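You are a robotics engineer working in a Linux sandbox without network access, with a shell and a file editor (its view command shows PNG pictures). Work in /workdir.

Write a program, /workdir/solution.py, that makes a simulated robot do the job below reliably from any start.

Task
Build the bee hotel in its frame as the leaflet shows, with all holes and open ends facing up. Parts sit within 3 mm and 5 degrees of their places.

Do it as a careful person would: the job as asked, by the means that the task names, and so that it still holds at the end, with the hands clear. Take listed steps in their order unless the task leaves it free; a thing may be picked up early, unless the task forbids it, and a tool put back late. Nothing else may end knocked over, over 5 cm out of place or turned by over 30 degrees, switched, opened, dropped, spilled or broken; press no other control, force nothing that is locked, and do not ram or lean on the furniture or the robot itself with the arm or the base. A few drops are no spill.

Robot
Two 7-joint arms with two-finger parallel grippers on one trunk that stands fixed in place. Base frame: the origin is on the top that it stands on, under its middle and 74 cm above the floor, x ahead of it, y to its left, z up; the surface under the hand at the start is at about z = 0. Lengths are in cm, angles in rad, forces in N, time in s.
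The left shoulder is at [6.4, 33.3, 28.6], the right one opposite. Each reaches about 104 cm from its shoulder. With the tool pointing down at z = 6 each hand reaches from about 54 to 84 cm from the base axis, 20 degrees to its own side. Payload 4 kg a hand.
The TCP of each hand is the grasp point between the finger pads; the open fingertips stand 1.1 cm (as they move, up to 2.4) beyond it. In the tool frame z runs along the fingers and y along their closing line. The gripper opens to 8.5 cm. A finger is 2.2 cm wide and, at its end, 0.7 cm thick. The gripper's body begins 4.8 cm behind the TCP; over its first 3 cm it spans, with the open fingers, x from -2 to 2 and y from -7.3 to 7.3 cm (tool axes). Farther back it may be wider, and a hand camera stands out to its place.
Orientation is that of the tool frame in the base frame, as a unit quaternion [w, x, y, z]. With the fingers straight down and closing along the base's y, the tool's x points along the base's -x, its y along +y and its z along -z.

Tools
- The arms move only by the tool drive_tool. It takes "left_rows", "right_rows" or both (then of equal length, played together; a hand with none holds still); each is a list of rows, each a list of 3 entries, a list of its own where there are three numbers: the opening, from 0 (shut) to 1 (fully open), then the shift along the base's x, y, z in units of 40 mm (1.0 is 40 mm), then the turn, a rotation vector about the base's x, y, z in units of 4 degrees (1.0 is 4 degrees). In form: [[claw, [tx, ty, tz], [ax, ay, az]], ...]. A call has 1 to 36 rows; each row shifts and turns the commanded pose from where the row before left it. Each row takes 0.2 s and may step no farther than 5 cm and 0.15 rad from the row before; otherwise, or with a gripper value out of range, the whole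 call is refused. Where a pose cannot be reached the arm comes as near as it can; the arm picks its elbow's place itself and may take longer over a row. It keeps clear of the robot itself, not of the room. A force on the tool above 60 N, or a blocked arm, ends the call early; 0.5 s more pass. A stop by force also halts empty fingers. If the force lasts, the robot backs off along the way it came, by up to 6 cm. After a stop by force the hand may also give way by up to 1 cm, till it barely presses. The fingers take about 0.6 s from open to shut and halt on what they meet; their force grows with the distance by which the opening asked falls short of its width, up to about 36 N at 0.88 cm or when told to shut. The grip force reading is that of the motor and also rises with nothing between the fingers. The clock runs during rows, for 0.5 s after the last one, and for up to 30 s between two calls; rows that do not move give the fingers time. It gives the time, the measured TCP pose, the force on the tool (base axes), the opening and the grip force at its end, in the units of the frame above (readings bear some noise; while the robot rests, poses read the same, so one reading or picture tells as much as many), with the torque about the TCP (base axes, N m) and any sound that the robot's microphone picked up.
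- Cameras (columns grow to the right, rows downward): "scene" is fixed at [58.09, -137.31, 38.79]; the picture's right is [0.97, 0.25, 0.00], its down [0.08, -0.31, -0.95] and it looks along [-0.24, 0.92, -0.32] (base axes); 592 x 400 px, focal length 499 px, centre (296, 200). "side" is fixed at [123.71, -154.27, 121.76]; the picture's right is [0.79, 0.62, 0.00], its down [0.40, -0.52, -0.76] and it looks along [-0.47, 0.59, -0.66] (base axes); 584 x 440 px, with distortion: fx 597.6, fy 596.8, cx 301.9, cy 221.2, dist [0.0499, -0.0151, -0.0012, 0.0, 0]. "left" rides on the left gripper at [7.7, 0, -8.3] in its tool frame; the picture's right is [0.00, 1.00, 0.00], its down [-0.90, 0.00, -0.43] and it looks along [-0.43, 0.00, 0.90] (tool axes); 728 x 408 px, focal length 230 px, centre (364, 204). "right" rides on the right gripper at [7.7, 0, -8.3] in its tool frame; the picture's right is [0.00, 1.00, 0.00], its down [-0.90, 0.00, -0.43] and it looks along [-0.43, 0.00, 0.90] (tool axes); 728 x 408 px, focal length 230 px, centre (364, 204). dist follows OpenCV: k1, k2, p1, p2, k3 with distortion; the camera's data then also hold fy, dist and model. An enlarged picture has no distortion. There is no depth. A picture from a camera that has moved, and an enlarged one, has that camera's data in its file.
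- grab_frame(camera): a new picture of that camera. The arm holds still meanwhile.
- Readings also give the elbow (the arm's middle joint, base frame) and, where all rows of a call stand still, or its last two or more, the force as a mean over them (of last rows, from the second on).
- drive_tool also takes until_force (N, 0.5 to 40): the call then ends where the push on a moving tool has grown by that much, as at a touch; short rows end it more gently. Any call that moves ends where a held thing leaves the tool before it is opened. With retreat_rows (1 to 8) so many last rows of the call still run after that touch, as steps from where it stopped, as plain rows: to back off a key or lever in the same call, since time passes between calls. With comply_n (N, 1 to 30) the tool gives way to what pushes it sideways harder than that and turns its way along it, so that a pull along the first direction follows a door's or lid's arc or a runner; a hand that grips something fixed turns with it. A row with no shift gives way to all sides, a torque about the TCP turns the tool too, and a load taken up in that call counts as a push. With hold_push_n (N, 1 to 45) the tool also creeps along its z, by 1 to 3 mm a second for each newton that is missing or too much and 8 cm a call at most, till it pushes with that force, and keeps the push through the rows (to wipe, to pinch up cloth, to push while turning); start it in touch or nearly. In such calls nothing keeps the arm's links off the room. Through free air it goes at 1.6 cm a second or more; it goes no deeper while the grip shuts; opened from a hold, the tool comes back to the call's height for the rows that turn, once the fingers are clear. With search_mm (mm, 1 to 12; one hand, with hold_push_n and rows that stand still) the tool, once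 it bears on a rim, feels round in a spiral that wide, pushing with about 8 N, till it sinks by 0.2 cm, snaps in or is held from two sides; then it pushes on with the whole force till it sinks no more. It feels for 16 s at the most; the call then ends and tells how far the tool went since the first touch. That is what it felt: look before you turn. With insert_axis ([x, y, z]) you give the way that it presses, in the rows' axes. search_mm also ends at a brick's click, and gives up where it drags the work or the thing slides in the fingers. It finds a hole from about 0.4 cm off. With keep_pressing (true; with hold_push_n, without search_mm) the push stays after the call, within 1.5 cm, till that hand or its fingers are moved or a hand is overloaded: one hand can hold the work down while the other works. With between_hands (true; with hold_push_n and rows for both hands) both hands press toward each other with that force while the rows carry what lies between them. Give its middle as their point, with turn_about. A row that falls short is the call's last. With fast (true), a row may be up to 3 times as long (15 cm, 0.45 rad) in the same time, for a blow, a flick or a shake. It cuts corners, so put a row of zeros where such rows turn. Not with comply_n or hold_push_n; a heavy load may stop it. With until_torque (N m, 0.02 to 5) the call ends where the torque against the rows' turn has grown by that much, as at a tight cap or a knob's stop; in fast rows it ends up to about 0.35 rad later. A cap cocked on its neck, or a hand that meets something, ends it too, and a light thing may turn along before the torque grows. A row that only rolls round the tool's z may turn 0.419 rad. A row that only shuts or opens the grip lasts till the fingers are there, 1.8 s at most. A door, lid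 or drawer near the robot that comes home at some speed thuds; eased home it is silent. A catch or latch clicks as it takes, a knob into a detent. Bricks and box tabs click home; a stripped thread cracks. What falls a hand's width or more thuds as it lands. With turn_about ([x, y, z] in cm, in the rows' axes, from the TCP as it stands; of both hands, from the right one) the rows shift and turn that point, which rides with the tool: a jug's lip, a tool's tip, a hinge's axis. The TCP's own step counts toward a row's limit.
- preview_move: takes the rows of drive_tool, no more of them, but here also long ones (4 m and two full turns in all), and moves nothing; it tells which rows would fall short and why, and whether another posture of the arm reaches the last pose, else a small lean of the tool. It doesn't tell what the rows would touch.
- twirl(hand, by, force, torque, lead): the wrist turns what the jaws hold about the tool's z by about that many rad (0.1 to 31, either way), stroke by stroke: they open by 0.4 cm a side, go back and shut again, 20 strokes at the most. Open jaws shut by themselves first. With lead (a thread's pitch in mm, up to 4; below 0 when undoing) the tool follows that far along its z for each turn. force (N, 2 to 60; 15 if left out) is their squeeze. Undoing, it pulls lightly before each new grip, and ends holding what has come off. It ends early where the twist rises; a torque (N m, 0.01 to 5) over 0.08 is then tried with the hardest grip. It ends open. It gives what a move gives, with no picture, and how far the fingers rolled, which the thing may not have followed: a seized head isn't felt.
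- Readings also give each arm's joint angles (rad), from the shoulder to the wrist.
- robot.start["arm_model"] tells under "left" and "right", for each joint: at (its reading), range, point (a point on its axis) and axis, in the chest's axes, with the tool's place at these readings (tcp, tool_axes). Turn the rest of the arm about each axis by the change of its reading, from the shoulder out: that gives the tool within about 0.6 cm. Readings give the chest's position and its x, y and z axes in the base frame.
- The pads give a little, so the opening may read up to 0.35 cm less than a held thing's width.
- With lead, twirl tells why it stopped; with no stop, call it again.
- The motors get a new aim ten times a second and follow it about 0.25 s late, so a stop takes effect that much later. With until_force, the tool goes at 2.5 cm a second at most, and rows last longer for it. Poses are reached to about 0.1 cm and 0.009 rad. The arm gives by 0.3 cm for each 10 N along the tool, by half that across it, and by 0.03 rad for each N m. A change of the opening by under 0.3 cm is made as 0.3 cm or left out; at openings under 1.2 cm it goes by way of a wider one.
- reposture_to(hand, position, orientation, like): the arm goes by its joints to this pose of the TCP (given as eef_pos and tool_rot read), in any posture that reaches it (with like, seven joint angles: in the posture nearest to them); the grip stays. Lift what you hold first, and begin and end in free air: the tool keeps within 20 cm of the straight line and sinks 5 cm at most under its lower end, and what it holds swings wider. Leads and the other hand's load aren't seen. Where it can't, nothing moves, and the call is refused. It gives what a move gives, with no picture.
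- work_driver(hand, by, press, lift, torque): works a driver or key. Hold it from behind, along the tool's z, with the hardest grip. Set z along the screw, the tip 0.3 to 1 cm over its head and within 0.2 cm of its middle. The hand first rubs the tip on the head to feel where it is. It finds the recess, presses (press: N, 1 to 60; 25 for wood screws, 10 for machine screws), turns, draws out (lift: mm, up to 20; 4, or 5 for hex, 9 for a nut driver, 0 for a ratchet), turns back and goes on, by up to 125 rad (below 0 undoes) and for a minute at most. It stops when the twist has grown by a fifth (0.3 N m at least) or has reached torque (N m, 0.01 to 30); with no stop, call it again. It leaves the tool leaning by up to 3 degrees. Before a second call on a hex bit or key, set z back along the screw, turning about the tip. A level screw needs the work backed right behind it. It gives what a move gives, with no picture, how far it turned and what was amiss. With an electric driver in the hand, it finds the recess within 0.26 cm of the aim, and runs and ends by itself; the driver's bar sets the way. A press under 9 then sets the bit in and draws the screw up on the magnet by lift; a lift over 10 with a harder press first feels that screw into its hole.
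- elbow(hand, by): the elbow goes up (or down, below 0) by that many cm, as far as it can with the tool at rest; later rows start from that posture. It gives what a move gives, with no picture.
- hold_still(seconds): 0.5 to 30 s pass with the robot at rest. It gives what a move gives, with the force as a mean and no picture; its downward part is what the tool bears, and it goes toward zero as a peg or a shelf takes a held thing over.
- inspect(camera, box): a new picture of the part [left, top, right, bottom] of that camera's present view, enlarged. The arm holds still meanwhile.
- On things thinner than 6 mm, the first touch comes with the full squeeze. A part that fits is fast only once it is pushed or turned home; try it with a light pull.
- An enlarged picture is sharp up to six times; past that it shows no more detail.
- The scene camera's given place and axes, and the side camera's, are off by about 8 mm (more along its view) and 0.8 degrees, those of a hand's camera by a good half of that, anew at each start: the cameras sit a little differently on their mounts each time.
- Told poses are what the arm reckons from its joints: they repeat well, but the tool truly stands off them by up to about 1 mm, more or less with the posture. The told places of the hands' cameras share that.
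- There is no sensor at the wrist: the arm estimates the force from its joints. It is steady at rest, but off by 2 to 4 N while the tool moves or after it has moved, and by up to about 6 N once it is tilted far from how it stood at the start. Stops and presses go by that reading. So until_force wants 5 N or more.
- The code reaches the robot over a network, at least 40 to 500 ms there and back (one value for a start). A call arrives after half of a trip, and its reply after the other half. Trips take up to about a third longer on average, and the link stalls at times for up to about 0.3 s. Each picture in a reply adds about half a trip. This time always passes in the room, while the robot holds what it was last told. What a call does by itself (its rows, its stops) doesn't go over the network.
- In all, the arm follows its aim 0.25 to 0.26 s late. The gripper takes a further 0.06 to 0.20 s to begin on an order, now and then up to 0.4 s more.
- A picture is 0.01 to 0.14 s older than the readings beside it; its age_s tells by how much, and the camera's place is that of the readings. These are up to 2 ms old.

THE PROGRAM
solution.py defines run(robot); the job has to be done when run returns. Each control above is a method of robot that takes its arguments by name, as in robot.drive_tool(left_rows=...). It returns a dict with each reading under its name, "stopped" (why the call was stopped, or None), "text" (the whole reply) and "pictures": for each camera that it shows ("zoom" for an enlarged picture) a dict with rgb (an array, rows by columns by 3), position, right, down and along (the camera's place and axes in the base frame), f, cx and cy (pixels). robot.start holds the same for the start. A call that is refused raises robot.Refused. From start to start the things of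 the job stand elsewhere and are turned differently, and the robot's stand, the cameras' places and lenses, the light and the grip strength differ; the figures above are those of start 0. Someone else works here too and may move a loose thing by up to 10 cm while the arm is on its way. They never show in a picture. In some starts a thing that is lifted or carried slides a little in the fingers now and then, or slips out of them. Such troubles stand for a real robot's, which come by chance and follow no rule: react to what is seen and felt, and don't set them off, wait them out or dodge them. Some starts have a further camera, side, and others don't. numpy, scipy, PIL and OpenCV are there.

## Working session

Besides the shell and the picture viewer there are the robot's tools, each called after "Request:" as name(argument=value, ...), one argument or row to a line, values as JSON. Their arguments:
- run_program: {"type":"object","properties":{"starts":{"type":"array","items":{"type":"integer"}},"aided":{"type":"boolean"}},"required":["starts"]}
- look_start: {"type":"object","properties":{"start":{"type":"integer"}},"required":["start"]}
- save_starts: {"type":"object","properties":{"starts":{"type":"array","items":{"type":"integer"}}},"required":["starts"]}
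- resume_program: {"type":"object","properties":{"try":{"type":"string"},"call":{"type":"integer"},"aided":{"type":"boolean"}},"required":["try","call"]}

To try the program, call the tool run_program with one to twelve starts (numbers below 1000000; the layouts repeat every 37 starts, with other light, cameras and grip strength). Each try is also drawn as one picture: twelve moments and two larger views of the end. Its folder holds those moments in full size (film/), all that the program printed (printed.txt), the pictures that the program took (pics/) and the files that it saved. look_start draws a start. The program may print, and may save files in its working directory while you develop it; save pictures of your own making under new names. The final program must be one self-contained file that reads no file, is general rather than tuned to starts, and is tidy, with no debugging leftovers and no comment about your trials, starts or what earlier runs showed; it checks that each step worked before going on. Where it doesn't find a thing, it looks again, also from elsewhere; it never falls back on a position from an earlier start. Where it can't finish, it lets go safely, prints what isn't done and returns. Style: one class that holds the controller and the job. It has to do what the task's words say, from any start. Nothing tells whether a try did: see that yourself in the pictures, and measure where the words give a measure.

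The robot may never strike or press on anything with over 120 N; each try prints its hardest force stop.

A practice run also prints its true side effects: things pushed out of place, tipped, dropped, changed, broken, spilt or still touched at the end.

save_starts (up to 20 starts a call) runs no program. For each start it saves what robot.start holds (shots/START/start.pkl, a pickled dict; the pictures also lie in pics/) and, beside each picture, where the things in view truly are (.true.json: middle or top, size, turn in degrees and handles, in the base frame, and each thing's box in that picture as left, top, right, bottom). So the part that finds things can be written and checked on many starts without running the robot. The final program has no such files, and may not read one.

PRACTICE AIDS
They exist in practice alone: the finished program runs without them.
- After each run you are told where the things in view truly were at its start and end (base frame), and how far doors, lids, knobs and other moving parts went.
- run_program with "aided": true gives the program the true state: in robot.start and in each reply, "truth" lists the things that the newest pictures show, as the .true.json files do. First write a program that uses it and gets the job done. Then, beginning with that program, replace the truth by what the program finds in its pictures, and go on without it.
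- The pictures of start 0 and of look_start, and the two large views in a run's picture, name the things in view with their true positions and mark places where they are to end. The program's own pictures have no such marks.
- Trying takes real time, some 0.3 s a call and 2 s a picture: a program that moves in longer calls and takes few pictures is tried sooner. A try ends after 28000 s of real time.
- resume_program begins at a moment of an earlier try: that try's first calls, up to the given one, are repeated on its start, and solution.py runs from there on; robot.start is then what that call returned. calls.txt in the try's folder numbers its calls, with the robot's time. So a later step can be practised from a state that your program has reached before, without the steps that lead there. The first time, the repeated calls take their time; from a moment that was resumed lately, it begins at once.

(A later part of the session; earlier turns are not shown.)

```bash
cd /workdir; cat src/a_geometry.py; cat src/d_carry.py
```

```text
"""Builds the bee hotel in its frame with the right arm and its hand camera.

Lengths are in cm, angles in degrees, and poses are 4 x 4 matrices in the base frame.
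Every thing is known by an edge model that is fitted to the hand camera's pictures.
"""
from contextlib import suppress
from functools import lru_cache
from itertools import islice, product
from operator import itemgetter
from types import SimpleNamespace

import cv2
import numpy as np
from scipy.ndimage import gaussian_filter1d, grey_closing
from scipy.sparse import coo_matrix
from scipy.sparse.csgraph import dijkstra
from scipy.spatial.transform import Rotation

UP = np.array([0.0, 0.0, 1.0])


# ---------------------------------------------------------------- poses

def unit(vectors):
    return vectors / np.maximum(np.linalg.norm(vectors, axis=-1, keepdims=True), 1e-9)


def dot(a, b):
    return np.sum(a * b, axis=-1)


def pose(shift=(0, 0, 0), turn=(0, 0, 0)):
    """Pose from a shift and a rotation vector."""
    matrix = np.eye(4)
    matrix[:3, :3] = Rotation.from_rotvec(np.radians(turn)).as_matrix()
    matrix[:3, 3] = shift
    return matrix


def level(x=0.0, y=0.0, z=0.0, yaw=0.0):
    return pose((x, y, z), (0, 0, yaw))


def inverse(matrix):
    return np.linalg.inv(matrix)


def apply(matrix, points):
    return np.asarray(points, float) @ matrix[:3, :3].T + matrix[:3, 3]


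def difference(start, end):
    """Shift and rotation vector, in base axes, that lead from one pose to another."""
    turn = Rotation.from_matrix(end[:3, :3] @ start[:3, :3].T).as_rotvec()
    return end[:3, 3] - start[:3, 3], np.degrees(turn)


def nudged(matrix, shift=(0, 0, 0), turn=(0, 0, 0)):
    """The pose shifted, and turned about its own origin, in base axes."""
    result = pose(turn=turn) @ matrix
    result[:3, 3] = matrix[:3, 3] + shift
    return result


def heading(vector):
    return np.degrees(np.arctan2(vector[1], vector[0]))


def direction(angle):
    return np.array([np.cos(np.radians(angle)), np.sin(np.radians(angle)), 0.0])


def tilt(matrix):
    return np.degrees(np.arccos(np.clip(matrix[2, 2], -1, 1)))


# ---------------------------------------------------------------- edge models
# An edge sample is a row of 13 numbers: point, tangent, the normals of the two faces
# that meet there, and the radius by which the edge is rounded about that point.
# A solid is a convex body given by its corners and its faces' planes.

def rectangle(x0, x1, y0, y1):
    return [(x0, y0), (x1, y0), (x1, y1), (x0, y1)]


def solid(outline, bottom, top):
    """Upright prism on a convex outline."""
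    outline = np.array(outline, float)
    sides = np.roll(outline, -1, axis=0) - outline
    if np.sum(outline[:, 0] * sides[:, 1] - outline[:, 1] * sides[:, 0]) < 0:
        return solid(outline[::-1], bottom, top)
    walls = unit(np.c_[sides[:, 1], -sides[:, 0], np.zeros(len(sides))])
    corners = np.vstack([np.c_[outline, np.full(len(outline), z)] for z in (bottom, top)])
    return SimpleNamespace(corners=corners, normals=np.vstack([walls, UP, -UP]),
                           offsets=np.r_[dot(walls[:, :2], outline), top, -bottom])


def disc(radius, bottom, top):
    return solid([radius * direction(a)[:2] for a in range(0, 360, 30)], bottom, top)


def straight_edge(start, end, first, second, rounding=0.0):
    length = np.linalg.norm(end - start)
    margin = min(0.25, 0.3 * length) / length
    steps = np.linspace(margin, 1 - margin, max(4 if length > 0.7 else 2, int(length / 0.35)))
    points = start + steps[:, None] * (end - start) - rounding * (first + second)
    rest = np.r_[unit(np.cross(first, second)), first, second, rounding]
    return np.c_[points, np.tile(rest, (len(points), 1))]


def solid_edges(body, rounding=0.0, foot=True):
    count = len(body.corners) // 2
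    low, high, walls = body.corners[:count], body.corners[count:], body.normals[:count]
    edges = []
    for i in range(count):
        edges.append(straight_edge(high[i - 1], high[i], walls[i - 1], UP, rounding))
        edges.append(straight_edge(low[i], high[i], walls[i - 1], walls[i], rounding))
        if foot:
            edges.append(straight_edge(low[i - 1], low[i], walls[i - 1], -UP, rounding))
    return np.vstack(edges)


def rim(x, y, z, radius, hole=False, face=UP):
    """Circular edge of a level face."""
    angles = np.linspace(0, 360, max(10, int(radius * 18)), endpoint=False)
    outward = np.array([direction(a) for a in angles])
    walls = -outward if hole else outward
    return np.c_[(x, y, z) + radius * outward, np.cross(walls, face), walls,
                 np.tile(np.r_[face, 0.0], (len(angles), 1))]


def flanks(radius, height):
    """The two outlines of an upright cylinder: edges without faces, rounded about its axis."""
    return np.array([[0, 0, z, 0, 0, sign, 0, 0, 0, 0, 0, 0, radius]
                     for z in np.arange(0.3, height - 0.2, 0.35) for sign in (1, -1)], float)


def inside(solids, points):
    return np.any([np.all(points @ s.normals.T < s.offsets, axis=1) for s in solids], axis=0)


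def outer_edges(solids, **options):
    """Edges of joined solids, without those along which two of them meet."""
    edges = np.vstack([solid_edges(s, **options) for s in solids])
    first, second = edges[:, 6:9], edges[:, 9:12]
    corner = edges[:, :3] + edges[:, 12:] * (first + second)
    across = 0.04 * (first - second)
    return edges[~(inside(solids, corner + across) | inside(solids, corner - across))]


def hidden(solids, points, eye):
    """Which points the solids hide from the eye."""
    result = np.zeros(len(points), bool)
    for body in solids:
        room = body.offsets - 0.05 - points @ body.normals.T
        rate = (eye - points) @ body.normals.T
        steps = room / np.where(rate == 0, 1e-12, rate)
        enter = np.where(rate < 0, steps, 0).max(axis=1)
        leave = np.where(rate >= 0, steps, 1).min(axis=1)
        result |= enter < leave
    return result


# ---------------------------------------------------------------- maps of the bench
# Maps cover the work area: heights in cells of half a cm, all others in cells of one cm.

WORK_AREA = np.array([(-4.0, -96.0), (70.0, 14.0)])
MAP_X, MAP_Y = np.meshgrid(*(np.arange(low, high) for low, high in WORK_AREA.T))


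def around(spot, reach):
    return spot[:2] - reach, spot[:2] + reach


def holder_of(parts):
    """A box round parts that stands for the rack or stand that holds them."""
    points = np.vstack([corners_of(part)[:, :2] for part in parts]).astype(np.float32)
    middle, size, yaw = cv2.minAreaRect(points)
    outline = cv2.boxPoints((middle, (size[0] + 4.4, size[1] + 4.4), yaw))
    return obstacle([solid(outline, 0, parts[0].shape.holder)], np.eye(4))


def height_map(things, margin):
    """The height of the things, each widened by the margin."""
    heights = np.zeros(2 * np.array(MAP_X.shape), np.float32)
    bodies = [apply(other.pose, body.corners) for other in things for body in other.shape.solids]
    for corners in sorted(bodies, key=lambda c: c[:, 2].max()):
        cells = np.round(2 * (corners[:, :2] - WORK_AREA[0])).astype(np.int32)
        cv2.fillConvexPoly(heights, cv2.convexHull(cells), corners[:, 2].max())
    return cv2.dilate(heights, cv2.getStructuringElement(cv2.MORPH_ELLIPSE, (1 + 2 * round(2 * margin),) * 2))


def height_at(heights, points):
    return sample(heights, 2 * (points[..., :2] - WORK_AREA[0]))


def hazard_map(things):
    """Zero well inside the area that the things span, which is surely on the bench; it grows toward the outside."""
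    points = np.vstack([corners_of(item)[:, :2] for item in things]) - WORK_AREA[0]
    outside = cv2.fillConvexPoly(np.ones(MAP_X.shape, np.uint8), cv2.convexHull(np.round(points).astype(np.int32)), 0)
    beyond, within = (cv2.distanceTransform(side, cv2.DIST_L2, 5) for side in (outside, 1 - outside))
    return (np.maximum(10 + beyond - within, 0) / 5) ** 2


def lift_map(heights, load):
    """How far a load of points must be lifted, when shifted to each cell, to clear the heights."""
    load = load[np.argsort(load[:, 2])]
    cells, lowest = np.unique(np.round(2 * load[:, :2]).astype(int), axis=0, return_index=True)
    border, (rows, columns) = np.abs(cells).max(), heights.shape
    padded, lift = np.pad(heights, border), np.full(MAP_X.shape, -np.inf)
    for (x, y), z in zip(cells + border, load[lowest, 2]):
        np.maximum(lift, padded[y:y + rows:2, x:x + columns:2] - z, out=lift)
    return lift


def strain_map(tool, lift):
    """The arm's strain when the tool is shifted to each cell and lifted; nearness to column and mast counts too."""
    shifts = np.dstack([MAP_X, MAP_Y, lift])
    column, mast = (np.linalg.norm((shifts + tool[:3, 3] - post)[..., :2], axis=2) for post in (SHOULDER, MAST))
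    return strain(tool, shifts) + 0.3 * np.maximum(22 - column, 0) + np.maximum(15 - mast, 0)


def load_points(shape, grip):
    """Points on a held part and on the gripper, in the part's axes."""
    body = [shape.edges[:, :3] * (scale, scale, 1) for scale in (0.4, 0.7, 1.0)]
    return np.vstack([*body, apply(grip, gripper_points(gap_for(shape, grip)))])


def cheapest_cells(lifts, tolls, climb_tolls, start, end):
    """The cells (layer, row, column) of the cheapest way through a stack of maps."""
    numbers = np.arange(lifts.size).reshape(lifts.shape)
    strides = np.array(numbers.strides) // numbers.itemsize
    lifts, tolls, climb_tolls = map(np.ravel, np.broadcast_arrays(lifts, tolls, climb_tolls))
    links = []
    for step in ((1, 0, 0), (0, 1, 0), (0, 0, 1), (0, 1, 1), (0, 1, -1)):
        here = numbers[:len(numbers) - step[0], 1:-1, 1:-1].ravel()
        there = here + strides @ step
        links.append((np.linalg.norm(step) * (tolls[here] + tolls[there]) / 2
                      + climb_tolls[here] * np.abs(lifts[here] - lifts[there]), here, there))
    costs, here, there = np.hstack(links)
    graph = coo_matrix((costs, (here.astype(int), there.astype(int))), shape=(lifts.size,) * 2)
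    onward = dijkstra(graph, directed=False, indices=numbers[end], return_predecessors=True)[1]
    way = [numbers[start]]
    while onward[way[-1]] >= 0:
        way.append(onward[way[-1]])
    return np.unravel_index(way, numbers.shape)


def low_way(shape, grip, start, goal, heights, hazard):
    """Upright poses of a held part, resting on the heights, that lead from above the start to above the goal.

    The way keeps low, away from the bench's edge and within the arm's reach.
    """
    load, yaw = load_points(shape, grip), heading(start[:, 0])
    turn = (to_polar(goal @ grip) - to_polar(start @ grip))[[1, 3]].sum()
    turn += (heading(goal[:, 0]) - yaw - turn + 180) % 360 - 180
    yaws = np.linspace(yaw, yaw + turn, int(abs(turn) / 7) + 2)
    lifts = np.array([lift_map(heights, apply(level(yaw=angle), load)) for angle in yaws])
    strains = np.array([strain_map(level(yaw=angle) @ grip, lift) for angle, lift in zip(yaws, lifts)])
    cells = [np.round(where[:2, 3] - WORK_AREA[0]).astype(int)[::-1] for where in (start, goal)]
    cells = np.clip(cells, 1, np.array(MAP_X.shape) - 2)
    tolls = 1 + 0.5 * lifts + 2 * hazard + 8 * strains
    way = cheapest_cells(lifts, tolls, 1.5 + 15 * np.sqrt(hazard), (0, *cells[0]), (-1, *cells[1]))
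    way = [level(MAP_X[r, c], MAP_Y[r, c], lifts[n, r, c], yaws[n]) for n, r, c in zip(*way)]
    way[0][:2, 3], way[-1][:2, 3] = start[:2, 3], goal[:2, 3]
    return way


def along_slot(shape, grip, start, goal, rack, heights):
    """Upright poses of a held board, resting on the heights, that lead along its slot till it is out of the rack."""
    box, load = rack.shape.solids[0], load_points(shape, grip)
    end = np.argmax(box.normals @ start[:3, 0] * dot(start[:3, 0], (goal - start)[:3, 3]))
    length = box.offsets[end] - dot(box.normals[end], start[:3, 3]) + shape.length / 2
    way = [level(*(start[:3, 3] + d * box.normals[end])[:2], 0, heading(start[:, 0])) for d in np.arange(length + 2.5)]
    lifts = [np.max(height_at(heights, apply(where, load)[None]) - load[:, 2]) for where in way]
    return [nudged(where, UP * max(lift, shape.seat)) for where, lift in zip(way, lifts)]


# ---------------------------------------------------------------- fallen parts

def likeness(view, shape, known):
    """How near each pixel's colour is to the shape's; zero on the known parts of that shape."""
    near = np.exp(-(off_tint(view.image, shape) / 0.25) ** 2).astype(np.float32)
    for part in known:
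        pixels, depth = project(view, corners_of(part))
        if part.shape is shape and depth.min() > 3:
            cv2.fillConvexPoly(near, cv2.convexHull(np.round(pixels).astype(np.int32)), 0.0)
    return near


def agreement(shape, turns, middles, view, colours, field):
    """For many poses of a shape about its middle, how well a view's colours and edge field agree with it."""
    def pixels_of(points):
        return project(view, (points - shape.middle) @ turns.transpose(0, 2, 1) + middles[:, None])[0]

    colour = sample(colours, pixels_of(shape.core)).mean(axis=1)
    edges = shape.edges[::len(shape.edges) // 140 * 2 + 1]
    tangents, first, second, rounding = edges[:, 3:6], edges[:, 6:9], edges[:, 9:12], edges[:, 12:]
    to_eye = (view.pose[:3, 3] - middles)[:, None] @ turns + shape.middle - edges[:, :3]
    faceless = ~first.any(axis=1)
    seen = faceless | (dot(to_eye, first) > 0) | (dot(to_eye, second) > 0)
    points = edges[:, :3] + rounding * unit(first + second + faceless[:, None] * np.cross(tangents, to_eye))
    pixels = pixels_of(points)
    along = unit(pixels_of(points + 0.01 * tangents) - pixels)
    return colour + np.sum(seen * dot(sample(field, pixels), doubled(along)), axis=1) / (seen.sum(axis=1) + 1)


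def scattered(shape, area, heights, random, count=24000):
    """Turns and middles of parts strewn over the area, half of them askew, on the bench or on the heights."""
    quarters = Rotation.from_euler("xyz", 90 * random.integers(0, 4, (count, 3)), degrees=True)
    askew = Rotation.from_rotvec(random.normal(0, 0.5, (count, 3)) * random.integers(0, 2, (count, 1)))
    turns = Rotation.from_rotvec(UP * random.uniform(0, 2 * np.pi, (count, 1))) * askew * quarters
    places = random.uniform(*area, (count, 2))
    rests = height_at(heights, places[None])[0] * np.clip(random.uniform(-0.5, 1.5, count), 0, 1)
    return turns, np.c_[places, rests + half_height(shape, turns.as_matrix())]


def tumbled(part, heights, random, count=8000):
    """Turns and middles of parts that fell from the part's pose, onto the bench or the heights, and tipped a little."""
    size = random.uniform(0.1, 1, (count, 1))
    tips = Rotation.from_rotvec(size * random.normal(0, (0.8, 0.8, 0.4), (count, 3)))
    turns = tips * Rotation.from_matrix(part.pose[:3, :3])
    places = middle_of(part)[:2] + size * random.normal(0, 5, (count, 2))
    rests = height_at(heights, places[None])[0] + half_height(part.shape, turns.as_matrix())
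    return turns, np.c_[places, np.where(random.integers(0, 2, count), rests, random.uniform(0, 11, count))]


def half_height(shape, turns):
    """How far the turned shape reaches down from its middle."""
    return -(turns[..., 2, :] @ (shape.solids[0].corners - shape.middle).T).min(axis=-1)


def likely_poses(views, shape, swarm, heights, known, random):
    """Poses at which the views may show a part; a swarm of turns and middles closes in on them."""
    images = [(likeness(view, shape, known), edge_field(view.image)) for view in views]

    def scores(turns, middles):
        matrices = turns.as_matrix()
        middles[:, 2] = np.maximum(middles[:, 2], half_height(shape, matrices))
        core = (shape.core - shape.middle) @ matrices.transpose(0, 2, 1) + middles[:, None]
        buried = np.mean(core[..., 2] < height_at(heights, core) - 0.3, axis=1)
        return np.mean([agreement(shape, matrices, middles, *layer) for layer in layers], axis=0) - 0.7 * buried

    turns, middles = swarm
    for stride, blur, kept in ((1.3, 3.2, 600), (1.0, 2.8, 300), (0.7, 2.3, 120), (0.4, 1.7, 40), (0.2, 1.2, 12)):
        layers = [(view, *(cv2.GaussianBlur(image, (0, 0), blur) for image in pair))
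                  for view, pair in zip(views, images)]
        batches = [scores(turns[i:i + 2000], middles[i:i + 2000]) for i in range(0, len(middles), 2000)]
        best = np.argsort(-np.concatenate(batches))[:kept]
        for _ in range(8):
            parents = np.tile(best, 1200 // kept)
            steps = random.normal(0, stride, (len(parents), 6)) * random.uniform(0, 1, (len(parents), 1))
            steps[:kept] = 0
            turns = Rotation.from_rotvec(0.25 * steps[:, 3:]) * turns[parents]
            middles = middles[parents] + steps[:, :3]
            best = scores(turns, middles).reshape(-1, kept).argmax(axis=0) * kept + np.arange(kept)
        turns, middles = turns[best], middles[best]
    return [pose(middle, np.degrees(turn)) @ pose(-shape.middle) for turn, middle in zip(turns.as_rotvec(), middles)]


def twins(shape, where):
    """The poses in which a part fills about the same room as at this one."""
    turns = [(0, 0, 0), (180, 0, 0), (0, 180, 0), (0, 0, 180)]
    turns += [(0, 90, 0), (0, -90, 0)] * (shape is DIVIDER) + [(0, 0, 90)] * (shape.grip_step == 90)
    return [where @ pose(shape.middle, turn) @ pose(-shape.middle) for turn in turns]


def as_it_fell(board, last):
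    """Of the poses in which a board looks the same, the one that it most likely fell into from its last."""
    alike = twins(board.shape, board.pose)[:4:board.shape.symmetry // 180]
    drift = (middle_of(board) - middle_of(last)) * (0.1, 0.1, 0)
    return max(alike, key=lambda where: np.sum((where * last.pose)[:3, :3]) + dot(where[:3, 2], drift))


def openness(views, part, things):
    """Near 1 where the views show a part's holes at its top or none at its foot, near -1 the other way round."""
    shape, votes = part.shape, [0.0]
    for view, (height, sign) in product(views, ((shape.top, 1), (0, -1)) * bool(shape.holes)):
        end = part.pose @ level(z=height)
        holes = apply(end, [(x, y, 0) for x, y in shape.holes])
        border = apply(end, [(shape.width / 2 - 0.2) * direction(angle) for angle in range(0, 360, 30)])
        facing = sign * dot(unit(view.pose[:3, 3] - end[:3, 3]), end[:3, 2])
        if facing > 0.2 and in_sight(view, holes, things).all():
            dark, light = (np.median(sample(view.image, project(view, spots)[0][None]).sum(axis=2))
                           for spots in (holes, border))
            votes.append(sign * facing * np.interp(dark / (light + 1), (0.5, 0.85), (1, -1)))
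    return np.clip(3 * sum(votes), -1, 1)


def bite(shape, grip):
    """The area, in square cm, over which a pad bears on the part; on a round one, along a narrow band."""
    x, z = np.meshgrid(span(1.0, 0.1), fingertip(gap_for(shape, grip)) - np.arange(0.1, 3.0, 0.1))
    pad = apply(grip, np.c_[x.ravel(), np.zeros(x.size), z.ravel()])
    half = np.array([shape.length, shape.width]) / 2 if shape.symmetry else 0.15
    on_part = np.all(np.abs(pad[:, :2]) < half, axis=1) & (pad[:, 2] > 0) & (pad[:, 2] < shape.height)
    return 0.01 * np.sum(on_part)


def clears_palm(shape, grip):
    x, _, z = apply(inverse(grip), shape.edges[:, :3]).T
    return np.all(z > np.interp(np.abs(x), (2.5, 4.5), (-4.3, -6.5)))


def grips_from_all_sides(part):
    """Yields (cost, grip) for tool poses, in a part's axes, that come at it from above however it lies.

    Those cost least in which the part can then be stood upright.
    """
    shape, long = part.shape, part.shape.length > FULL_GAP
    rolls, offsets = ((0, 90, -90), (0, -0.3, 0.3)) if long else ([0], [0])
    for roll, turn, lean in product(rolls, range(0, 360, min(shape.grip_step, 90)), range(-140, 141, 10)):
        axes = pose(turn=(roll, 0, 0)) @ level(yaw=turn) @ pose(turn=(0, -lean, 0)) @ TOOL_DOWN
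        slant, gap = tilt(part.pose @ axes @ TOOL_DOWN), gap_for(shape, axes)
        if slant > 52 or gap > 7.0:
            continue
        cost = 0.03 * (slant + abs(lean)) + 5 * abs((part.pose @ axes)[2, 1])
        for offset, share, depth in product(offsets, [0.5] if roll else (0.25, 0.5, 0.75), np.arange(-2.1, 1.6, 0.15)):
            grip = level(offset * shape.length, 0, share * shape.height) @ axes @ level(z=depth - fingertip(gap))
            area = bite(shape, grip)
            if area > 0.2 and clears_palm(shape, grip):
                stands = not roll and abs(lean) < 58 and apply(grip, gripper_points(gap))[:, 2].min() > 0.3
                yield cost + 1 / min(area, 1.5) + 4 * abs(offset) + 6 * (not stands), grip


def free_spot(shape, grip, heights, tolls):
    """The best pose in which to set a held part down on the bench: upright, or else lying handy for standing it up."""
    def lift_and_cost(tool):
        needed = np.maximum(lift_map(heights, apply(rest, load_points(shape, inverse(rest) @ tool))), 0)
        return needed, 15 * needed + 8 * strain_map(tool, needed)

    across = level(yaw=90 - heading(grip[:, 1]))
    best = (np.inf, None)
    for tip, yaw in product((0, 90, -90), range(0, 360, 15)):
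        rest = level(yaw=yaw) @ pose(turn=(0, tip, 0)) @ across @ pose(-shape.middle)
        rest = nudged(rest, UP * half_height(shape, rest[:3, :3]))
        if tilt(rest @ grip @ TOOL_DOWN) < 62:
            lift, costs = lift_and_cost(rest @ grip)
            if tip:
                next_tool = level(z=3.0, yaw=heading(rest[:, 2])) @ pose(turn=(0, 45, 0)) @ TOOL_DOWN
                costs += 15 + 2 * np.sqrt(lift_and_cost(next_tool)[1])
            costs += tolls
            cell = np.unravel_index(costs.argmin(), costs.shape)
            if costs[cell] < best[0]:
                best = costs[cell], nudged(rest, (MAP_X[cell], MAP_Y[cell], lift[cell]))
    return best[1]
```

```bash
cd /workdir; cat src/c_vision.py; cat dev/g12.py dev/g15.py dev/g10.py
```

```text
# ---------------------------------------------------------------- vision
# A view is a picture with its camera's pose; a thing is a shape with its pose.

def thing(shape, where, cover=-1.0, pivot=np.eye(4)):
    """cover is the height up to which a rack or stand may hide it; a fit moves it in its pivot's axes."""
    return SimpleNamespace(shape=shape, pose=where, cover=cover, pivot=pivot)


def obstacle(solids, where):
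    return thing(SimpleNamespace(solids=solids), where)


COLUMN = obstacle([disc(5.0, 0, 35), disc(7.5, 11, 35)], level(*SHOULDER[:2]))
MAST_ZONE = obstacle([solid(rectangle(-8, 10, -5, 5), 0, 35)], pose(MAST))


def without(things, item):
    return [other for other in things if other is not item]


def corners_of(item):
    return apply(item.pose, np.vstack([body.corners for body in item.shape.solids]))


def middle_of(part):
    return apply(part.pose, part.shape.middle)


def project(view, points):
    """Pixel indices and depths of points."""
    local = (points - view.pose[:3, 3]) @ view.pose[:3, :3]
    depth = np.maximum(local[..., 2], 1e-3)
    return view.focal * local[..., :2] / depth[..., None] + view.centre, depth


def sample(image, pixels):
    pixels = pixels.astype(np.float32)
    return cv2.remap(image, pixels[..., 0], pixels[..., 1], cv2.INTER_LINEAR, borderMode=cv2.BORDER_REPLICATE)


def in_sight(view, points, things):
    """Which points lie in the picture and are hidden neither by the things nor by the robot."""
    pixels, depth = project(view, points)
    size = np.array(view.image.shape[1::-1])
    seen = (depth > 3) & np.all((pixels > 4) & (pixels < size - 5), axis=1)
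    eye = view.pose[:3, 3]
    for other in [view.gripper, COLUMN, *things]:
        if not seen.any():
            break
        outline = project(view, corners_of(other))[0]
        near = seen & np.all((pixels > outline.min(axis=0)) & (pixels < outline.max(axis=0)), axis=1)
        if near.any():
            back = inverse(other.pose)
            seen[near] = ~hidden(other.shape.solids, apply(back, points[near]), apply(back, eye))
    return seen


def usable_part(view):
    """For each pixel, how well it serves to look down on things: steeply, and past the gripper."""
    rows, columns = np.indices(view.image.shape[:2])[:, 2::4, 2::4]
    rays = unit(np.dstack([columns - view.centre[0], rows - view.centre[1], np.full(rows.shape, view.focal)]))
    points = apply(view.pose, 25 * rays.reshape(-1, 3))
    free = cv2.erode(in_sight(view, points, []).reshape(rows.shape).astype(np.float32), np.ones((5, 5)))
    steepness = np.clip((-rays @ view.pose[2, :3] - 0.5) / 0.35, 0, 1).astype(np.float32)
    return cv2.resize(free * steepness, view.image.shape[1::-1])


def visible_edges(view, item, things):
    """Points and tangents of the item's edges that the view should show."""
    edges, turn = item.shape.edges, item.pose[:3, :3].T
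    points = apply(item.pose, edges[:, :3])
    tangent, first, second = edges[:, 3:6] @ turn, edges[:, 6:9] @ turn, edges[:, 9:12] @ turn
    rounding = edges[:, 12:]
    to_eye = view.pose[:3, 3] - points
    to_eye -= dot(to_eye, tangent)[:, None] * tangent
    sees_first, sees_second = dot(to_eye, first) > 0, dot(to_eye, second) > 0
    faceless = ~edges[:, 6:9].any(axis=1)
    sine = np.minimum(rounding / np.linalg.norm(to_eye, axis=1, keepdims=True), 1)
    aside = np.cross(tangent, unit(to_eye)) * np.where(sees_second & ~sees_first, -1, 1)[:, None]
    outline = sine * unit(to_eye) + np.sqrt(1 - sine ** 2) * aside
    points = points + rounding * np.where((sees_first & sees_second)[:, None], unit(first + second), outline)
    keep = (sees_first | sees_second | faceless) & (points[:, 2] > item.cover)
    keep[keep] = in_sight(view, points[keep], [item, *without(things, item)])
    return points[keep], tangent[keep]


def match_edges(view, points, tangents, reach):
    """Looks across each edge, as far as the reach, for a step in colour.

    Gives for each point the plane through the eye in which the step lies, the point's
    distance from that plane, and the step's strength (zero where there is none).
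    """
    pixels, depth = project(view, points)
    along = unit(project(view, points + 0.01 * tangents)[0] - pixels)
    across = along[:, ::-1] * (1, -1)
    span = np.maximum(reach * view.focal / depth, 1.5)[:, None]
    limit = np.ceil(min(span.max(), 25)) + 1
    steps = np.arange(-limit, limit + 0.1, 0.5)
    line = pixels[:, None] + steps[None, :, None] * across[:, None]
    profile = sum(sample(view.image, line + k * along[:, None]) for k in (-1.2, 0, 1.2)) / 3
    slope = np.linalg.norm(profile[:, 2:] - profile[:, :-2], axis=2)
    left, middle, right, steps = slope[:, :-2], slope[:, 1:-1], slope[:, 2:], steps[2:-2]
    peaks = (middle >= left) & (middle > right) & (np.abs(steps) <= span)
    merit = np.sqrt(middle) * peaks * np.exp(-(steps / span) ** 2)
    best = np.arange(len(points)), merit.argmax(axis=1)
    curve = np.minimum(left[best] - 2 * middle[best] + right[best], -1e-6)
    offset = steps[best[1]] + np.clip(0.25 * (left[best] - right[best]) / curve, -0.25, 0.25)
    ray = np.c_[(pixels + offset[:, None] * across - view.centre) / view.focal, np.ones(len(points))]
    planes = unit(np.cross(ray, np.c_[along, np.zeros(len(points))])) @ view.pose[:3, :3].T
    return planes, dot(planes, points - view.pose[:3, 3]), middle[best] * (merit[best] > 0)


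def motion_rows(planes, points, about):
    """Change of the points' distances from the planes per shift and turn in a pose's own axes."""
    axes = about[:3, :3]
    return np.c_[planes @ axes, np.radians(np.cross(points - about[:3, 3], planes)) @ axes]


def fit(views, loose, things, reaches, mount_spread=None):
    """Moves things till their edges lie on those in the views.

    loose lists (thing, spread): the spread is the uncertainty of its present pose, three
    shifts and three turns in its pivot's axes. With mount_spread the cameras' poses are fitted
    too, by a part that all of them share and a small one of each view's own; the shared part
    is returned.
    """
    spreads = [spread for _, spread in loose]
    if mount_spread is not None:
        spreads += [mount_spread] + [[0.03] * 3 + [0.04] * 3] * len(views)
    prior = 1 / np.maximum(np.concatenate(spreads), 1e-5) ** 2
    total, shared = np.zeros(len(prior)), 6 * len(loose)
    for reach in reaches:
        rows, misses, trust = [], [], []
        for v, view in enumerate(views):
            for i, (item, _) in enumerate(loose):
                points, tangents = visible_edges(view, item, things)
                if len(points) < 3:
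                    continue
                planes, miss, strength = match_edges(view, points, tangents, reach)
                row = np.zeros((len(points), len(prior)))
                row[:, 6 * i:6 * i + 6] = motion_rows(planes, points, item.pose @ item.pivot)
                if mount_spread is not None:
                    own = shared + 6 * (v + 1)
                    row[:, shared:shared + 6] = row[:, own:own + 6] = -motion_rows(planes, points, view.pose)
                noise = np.hypot(0.06, 0.8 * project(view, points)[1] / view.focal)
                rows.append(row)
                misses.append(miss)
                trust.append(np.clip((strength - 4) / 16, 0, 1) / noise ** 2)
        if not rows:
            break
        rows, misses, trust = np.vstack(rows), np.concatenate(misses), np.concatenate(trust)
        step = np.zeros(len(prior))
        for _ in range(6):
            weighted = rows.T * (trust / (1 + ((misses + rows @ step) / (0.35 * reach)) ** 2))
            step = -np.linalg.solve(weighted @ rows + np.diag(prior), weighted @ misses + prior * total)
        total += step
        steps = step.reshape(-1, 6)
        for (item, _), move in zip(loose, steps):
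            item.pose = item.pose @ item.pivot @ pose(move[:3], move[3:]) @ inverse(item.pivot)
        for view, move in zip(views, steps[len(loose) + 1:]):
            move = move + steps[len(loose)]
            view.pose = view.pose @ pose(move[:3], move[3:])
    return None if mount_spread is None else pose(total[shared:shared + 3], total[shared + 3:shared + 6])


def support(views, item, things):
    """Share of the item's visible edges that the views confirm, and how many are visible."""
    hits = [np.zeros(0)]
    for view in views:
        points, tangents = visible_edges(view, item, things)
        if len(points):
            _, miss, strength = match_edges(view, points, tangents, 0.15)
            allowed = 0.04 + 0.6 * project(view, points)[1] / view.focal
            hits.append(np.clip((strength - 3) / 6, 0, 1) * (np.abs(miss) < allowed))
    hits = np.concatenate(hits)
    return hits.sum() / max(len(hits), 1), len(hits)


def edge_field(image):
    """Each pixel's edge direction as a doubled-angle vector whose length saturates with contrast."""
    dx, dy = (cv2.Sobel(image, cv2.CV_32F, *order, scale=0.125) for order in ((1, 0), (0, 1)))
    xx, yy, xy = (cv2.transform(a * b, np.ones((1, 3))) for a, b in ((dx, dx), (dy, dy), (dx, dy)))
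    return np.dstack([xx - yy, 2 * xy]) / (xx + yy + 50.0)[..., None]


def doubled(along):
    """What the edge field holds on an edge that runs in that direction."""
    x, y = along[..., 0], along[..., 1]
    return np.stack([y * y - x * x, -2 * x * y], axis=-1)


def scan(views, item, things, about, ranges):
    """Moves the item to the best of a grid of poses; ranges are shifts and turns in the axes of about."""
    moves = np.stack(np.meshgrid(*ranges), axis=-1).reshape(-1, 6)
    turns = Rotation.from_rotvec(np.radians(moves[:, 3:])).as_matrix()
    scores = -1e-6 * np.linalg.norm(moves, axis=1)
    for view in views:
        points, tangents = visible_edges(view, item, things)
        if len(points) < 10:
            continue
        sparse = slice(None, None, len(points) // 300 + 1)
        points, tangents = points[sparse], tangents[sparse]
        along = unit(project(view, points + 0.01 * tangents)[0] - project(view, points)[0])
        moved = apply(about, apply(inverse(about), points) @ turns.transpose(0, 2, 1) + moves[:, None, :3])
        field = cv2.GaussianBlur(edge_field(view.image), (0, 0), 1.2)
        scores += dot(sample(field, project(view, moved)[0]), doubled(along)).mean(axis=1)
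    best = moves[scores.argmax()]
    item.pose = about @ pose(best[:3], best[3:]) @ inverse(about) @ item.pose


def span(limit, step):
    count = round(limit / step)
    return np.arange(-count, count + 1) * step


def outline_along(view, axes, near):
    """How far out along the x of the axes a rounded edge ends: there the colour stops changing."""
    outward = near + span(0.18, 0.004)
    points = np.dstack(np.broadcast_arrays(outward, span(0.8 * near, 0.05)[:, None], 0.0))
    profile = sample(view.image, project(view, apply(axes, points))[0]).mean(axis=0)
    slope = np.linalg.norm(np.gradient(profile, axis=0), axis=1)
    return outward[gaussian_filter1d(slope, 4, order=1).argmin()]


def off_tint(colours, shape):
    """How far colours are from a shape's, in logarithms of red and blue over green; bright light makes it paler."""
    tints, own = np.log((colours[..., ::2] + 1) / (colours[..., 1:2] + 1)), np.array(shape.tint)
    strength = np.clip(dot(tints, own) / dot(own, own), np.interp(colours.max(axis=-1), (180, 230), (1, 0.5)), 1)
    return np.linalg.norm(tints - strength[..., None] * own, axis=-1)


def off_colour(views, item, things):
    """How far what the views show at the item is from its colour."""
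    points = apply(item.pose, item.shape.skin)
    others = without(things, item)
    colours = [sample(view.image, project(view, points)[0][None])[0][in_sight(view, points, others)] for view in views]
    return off_tint(np.median(np.vstack(colours), axis=0), item.shape) if sum(map(len, colours)) else 9.0


def showing(views, item, things):
    """The views that show the item's colour where it should be; in the others something unknown may hide it."""
    return [view for view in views if off_colour([view], item, things) < 0.35]


def best_views(views, point, count):
    """The views that show a point nearest and most steeply."""
    merits = [sample(view.usable, project(view, point)[0][None, None])[0, 0] * in_sight(view, point[None], [])[0]
              / np.linalg.norm(view.pose[:3, 3] - point) for view in views]
    return [views[i] for i in np.argsort(merits)[::-1][:count] if merits[i] > 0.002]


def plan_of_edges(views, height, corner, size, cell):
    """Mean edge field of the views, laid on the level plane at that height."""
    total, weights = np.zeros((size[1], size[0], 2), np.float32), np.full(size[::-1], 0.3, np.float32)
    grid = np.array([[cell, 0, corner[0]], [0, cell, corner[1]], [0, 0, height], [0, 0, 1]])
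    for view in views:
        lens = np.array([[view.focal, 0, view.centre[0]], [0, view.focal, view.centre[1]], [0, 0, 1]])
        warp = lens @ inverse(view.pose)[:3] @ grid
        flags = cv2.INTER_LINEAR | cv2.WARP_INVERSE_MAP
        weight = cv2.warpPerspective(view.usable, warp, size, flags=flags)
        if weight.any():
            flat = cv2.warpPerspective(view.image, warp, size, flags=flags, borderMode=cv2.BORDER_REPLICATE)
            total += edge_field(flat) * weight[..., None]
            weights += weight
    return total / weights[..., None]


def best_matches(plan, corner, cell, points, tangents, yaws):
    """Yields the places (x, y, yaw) at which level edges fit a plan of edges, best first."""
    half = int(np.linalg.norm(points[:, :2], axis=1).max() / cell) + 2
    size = [cv2.getOptimalDFTSize(n + half) for n in plan.shape[:2]]
    padded = np.zeros((*size, 2), np.float32)
    padded[:plan.shape[0], :plan.shape[1]] = plan
    spectrum = cv2.dft(padded)
    best, best_yaw = np.zeros(size, np.float32), np.zeros(size, np.float32)
    for yaw in yaws:
        cells = np.round(apply(level(yaw=yaw), points)[:, :2] / cell).astype(int)
        template = np.zeros_like(padded)
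        np.add.at(template, (cells[:, 1], cells[:, 0]), doubled(apply(level(yaw=yaw), tangents)) / len(points))
        score = cv2.idft(cv2.mulSpectrums(spectrum, cv2.dft(template), 0, conjB=True), flags=cv2.DFT_SCALE)[..., 0]
        best_yaw[score > best] = yaw
        best = np.maximum(best, score)
    while True:
        _, score, _, (column, row) = cv2.minMaxLoc(best)
        if score < 0.2:
            return
        yield corner[0] + column * cell, corner[1] + row * cell, float(best_yaw[row, column])
        cv2.circle(best, (column, row), int(0.7 / cell), 0, -1)


def level_edges(shape, height):
    """Points and tangents of the shape's level edges at that height."""
    edges = shape.edges
    corners = edges[:, :3] + edges[:, 12:] * unit(edges[:, 6:9] + edges[:, 9:12])
    keep = (np.abs(corners[:, 2] - height) < 0.1) & (np.abs(edges[:, 5]) < 0.1)
    return corners[keep], edges[keep, 3:6]
from g10 import *
from multiprocessing import Pool
import os
cv2.setNumThreads(1)
LEAN=pose((0,0,0.55),(0,-30,0))
board=solid(rectangle(-0.3,0,-48,0),0,30.3)
SH=SimpleNamespace(solids=[board],edges=solid_edges(board))
SH.edges=SH.edges[SH.edges[:,0]>-0.01]
def plain(run):
    V=[]
    for f in sorted(glob.glob(f'runs/{run}/pics/*_right.json')):
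        V.append(f)
    def mk(f):
        v=view_of(f); R=v.pose[:3,:3]; z=R@np.array([0,-0.43,0.903]); x=R@np.array([0,-0.903,-0.43]); T=np.eye(4); T[:3,:3]=np.c_[x,np.cross(z,x),z]; T[:3,3]=v.pose[:3,3]-7.7*x+8.3*z
        v.gripper=obstacle(gripper_solids(8.5),T); v.tool=T; return v
    return [mk(f) for f in V[:13]],[mk(f) for f in V[-4:]]
def find(views,guess,F,dx=5,dy=6):
    best=[]
    for yaw in span(9,1):
        it=thing(SH,guess@level(yaw=yaw)@LEAN,pivot=inverse(LEAN))
        scan(views,it,[F],guess,[span(dx,0.25),span(dy,0.25),0,0,0,0])
        fit(views,[(it,[1,1,0,0,0,2])],[F],(0.6,0.4,0.25))
        best.append((support(views,it,[F])[0],it))
    s,it=max(best,key=itemgetter(0)); p=it.pose@inverse(LEAN); return s,p
def one(run):
    A,B=plain(run)
    mid=np.mean([v.tool[:3,3] for v in A[9:13]],0)*(1,1,0); F=thing(FRAME,level(*mid)@inverse(FRAME_MIDDLE))
    g=F.pose@level(-30,-1)
    s,p=find([A[0]]+[v for v in A[1:9] if v.tool[1,3]<-45]+A[9:13],g,F)
    s1,p1=find(A[9:13],p,F,1,1)
    s2,p2=find(B,p,F,8,4)
    r=inverse(F.pose)@p
    return run,F.pose[:2,3].round(0),r[:2,3].round(1),round(heading(r[:,0]),1),round(s,2),'| moved',(p2-p1)[:2,3].round(1),round(heading(p2[:,0])-heading(p1[:,0]),1),round(s1,2),round(s2,2)
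if __name__=='__main__':
    runs=[os.path.basename(d) for a in sys.argv[1:] for d in sorted(glob.glob(f'runs/{a}*'))]
    with Pool(4) as P:
        for r in P.imap(one,runs): print(*r,flush=True)
from g1 import *
P=pickle.load(open('dev/leaflets.pkl','rb'))
wedge=solid([(0.3,0),(-15.2,26.8),(-18,0)],0,48)
def dist(T,gap,p):
    local=apply(inverse(p@pose(turn=(90,0,0)))@T,gripper_points(gap))
    return (local@wedge.normals.T-wedge.offsets).max(axis=1).min()
if __name__=='__main__':
  for run,p in P.items():
    out=[]
    for f in sorted(glob.glob(f'runs/{run}/pics/*_right.json')):
        j=json.load(open(f)); V=BeeHotel.told_pose(j); R=V[:3,:3]; z=R@np.array([0,-0.43,0.903]); x=R@np.array([0,-0.903,-0.43]); T=np.eye(4); T[:3,:3]=np.c_[x,np.cross(z,x),z]; T[:3,3]=V[:3,3]-7.7*x+8.3*z
        d=dist(T,5.0,p)
        if d<2.5: out.append('%s(%.0f,%.0f,%.0f):%.1f'%(f[-14:-11],*T[:3,3],d))
    if out: print(run,int(run.split('start')[1])%37,*out)
from g1 import *
from scipy.optimize import least_squares
def load(run,upto=None):
    L=pickle.load(open(f'runs/{run}/log.pkl','rb')); mount=[l for l in L if l['camera']=='right'][-1]['mount']
    V=[]
    for l in L:
        if l['camera']!='right' or l['pic']['f']>400 : continue
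        if upto and l['tag']!=upto: continue
        rgb=cv2.imdecode(l['png'],1); image=cv2.GaussianBlur(rgb.astype(np.float32),(0,0),0.7); p=l['pic']
        told=BeeHotel.told_pose(p); tool=told@inverse(l['cit'])
        V.append(SimpleNamespace(image=image*105/np.clip(image.mean(),50,105),camera='right',focal=p['f'],centre=np.array([p['cx'],p['cy']])-0.5,pose=told@mount,tool=tool,gripper=obstacle(gripper_solids(l['gap']),tool),rgb=rgb,tag=l['tag'],gap=l['gap']))
    v0=view_of(f'runs/{run}/pics/000_right.json'); tool=v0.pose@inverse(l['cit']); v0.pose=v0.pose@mount; v0.gripper=obstacle(gripper_solids(8.5),tool); v0.tool=tool
    return v0,V,[l['frame'] for l in L if l['tag']!='survey'][0]
def corners(x,y,yaw,W,H,t,z):
    return apply(level(x,y,z,yaw)@pose(turn=(0,-t,0)),np.array([(0,W/2,0),(0,-W/2,0),(0,-W/2,H),(0,W/2,H)]))
def draw(v,c):
    im=v.rgb.copy()
    for a,b in zip(c,np.roll(c,1,0)):
        px,d=project(v,np.linspace(a,b,80))
        for p in px[d>3]:
            if np.abs(p).max()<2000: cv2.circle(im,tuple(np.round(p).astype(int)),1,(255,0,0),-1)
    return im
if __name__=='__main__':
    v0,V,frame=load('051_start62','survey')
    def res(q):
        c=corners(*q,0.3); r=[project(v0,c[1])[0]-(205,168),project(v0,c[3])[0]-(617,98),project(V[0],c[0])[0]-(479,147)]
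        a,b=project(V[0],np.array([c[0],c[0]+0.1*(c[3]-c[0])]))[0]; u=unit(b-a); w=np.array((728,70))-a
        return np.r_[np.concatenate(r),u[0]*w[1]-u[1]*w[0]]
    s=least_squares(res,[12.5,-74.5,-3,46,30,25]); print(s.x,s.fun)
    c=corners(*s.x,0.3)
    ims=[draw(v,c) for v in [v0,*V[:3],*V[8:12]]]
    Image.fromarray(np.vstack([np.hstack(ims[i:i+2]) for i in (0,2,4,6)])).save('dev/m2.png')
```

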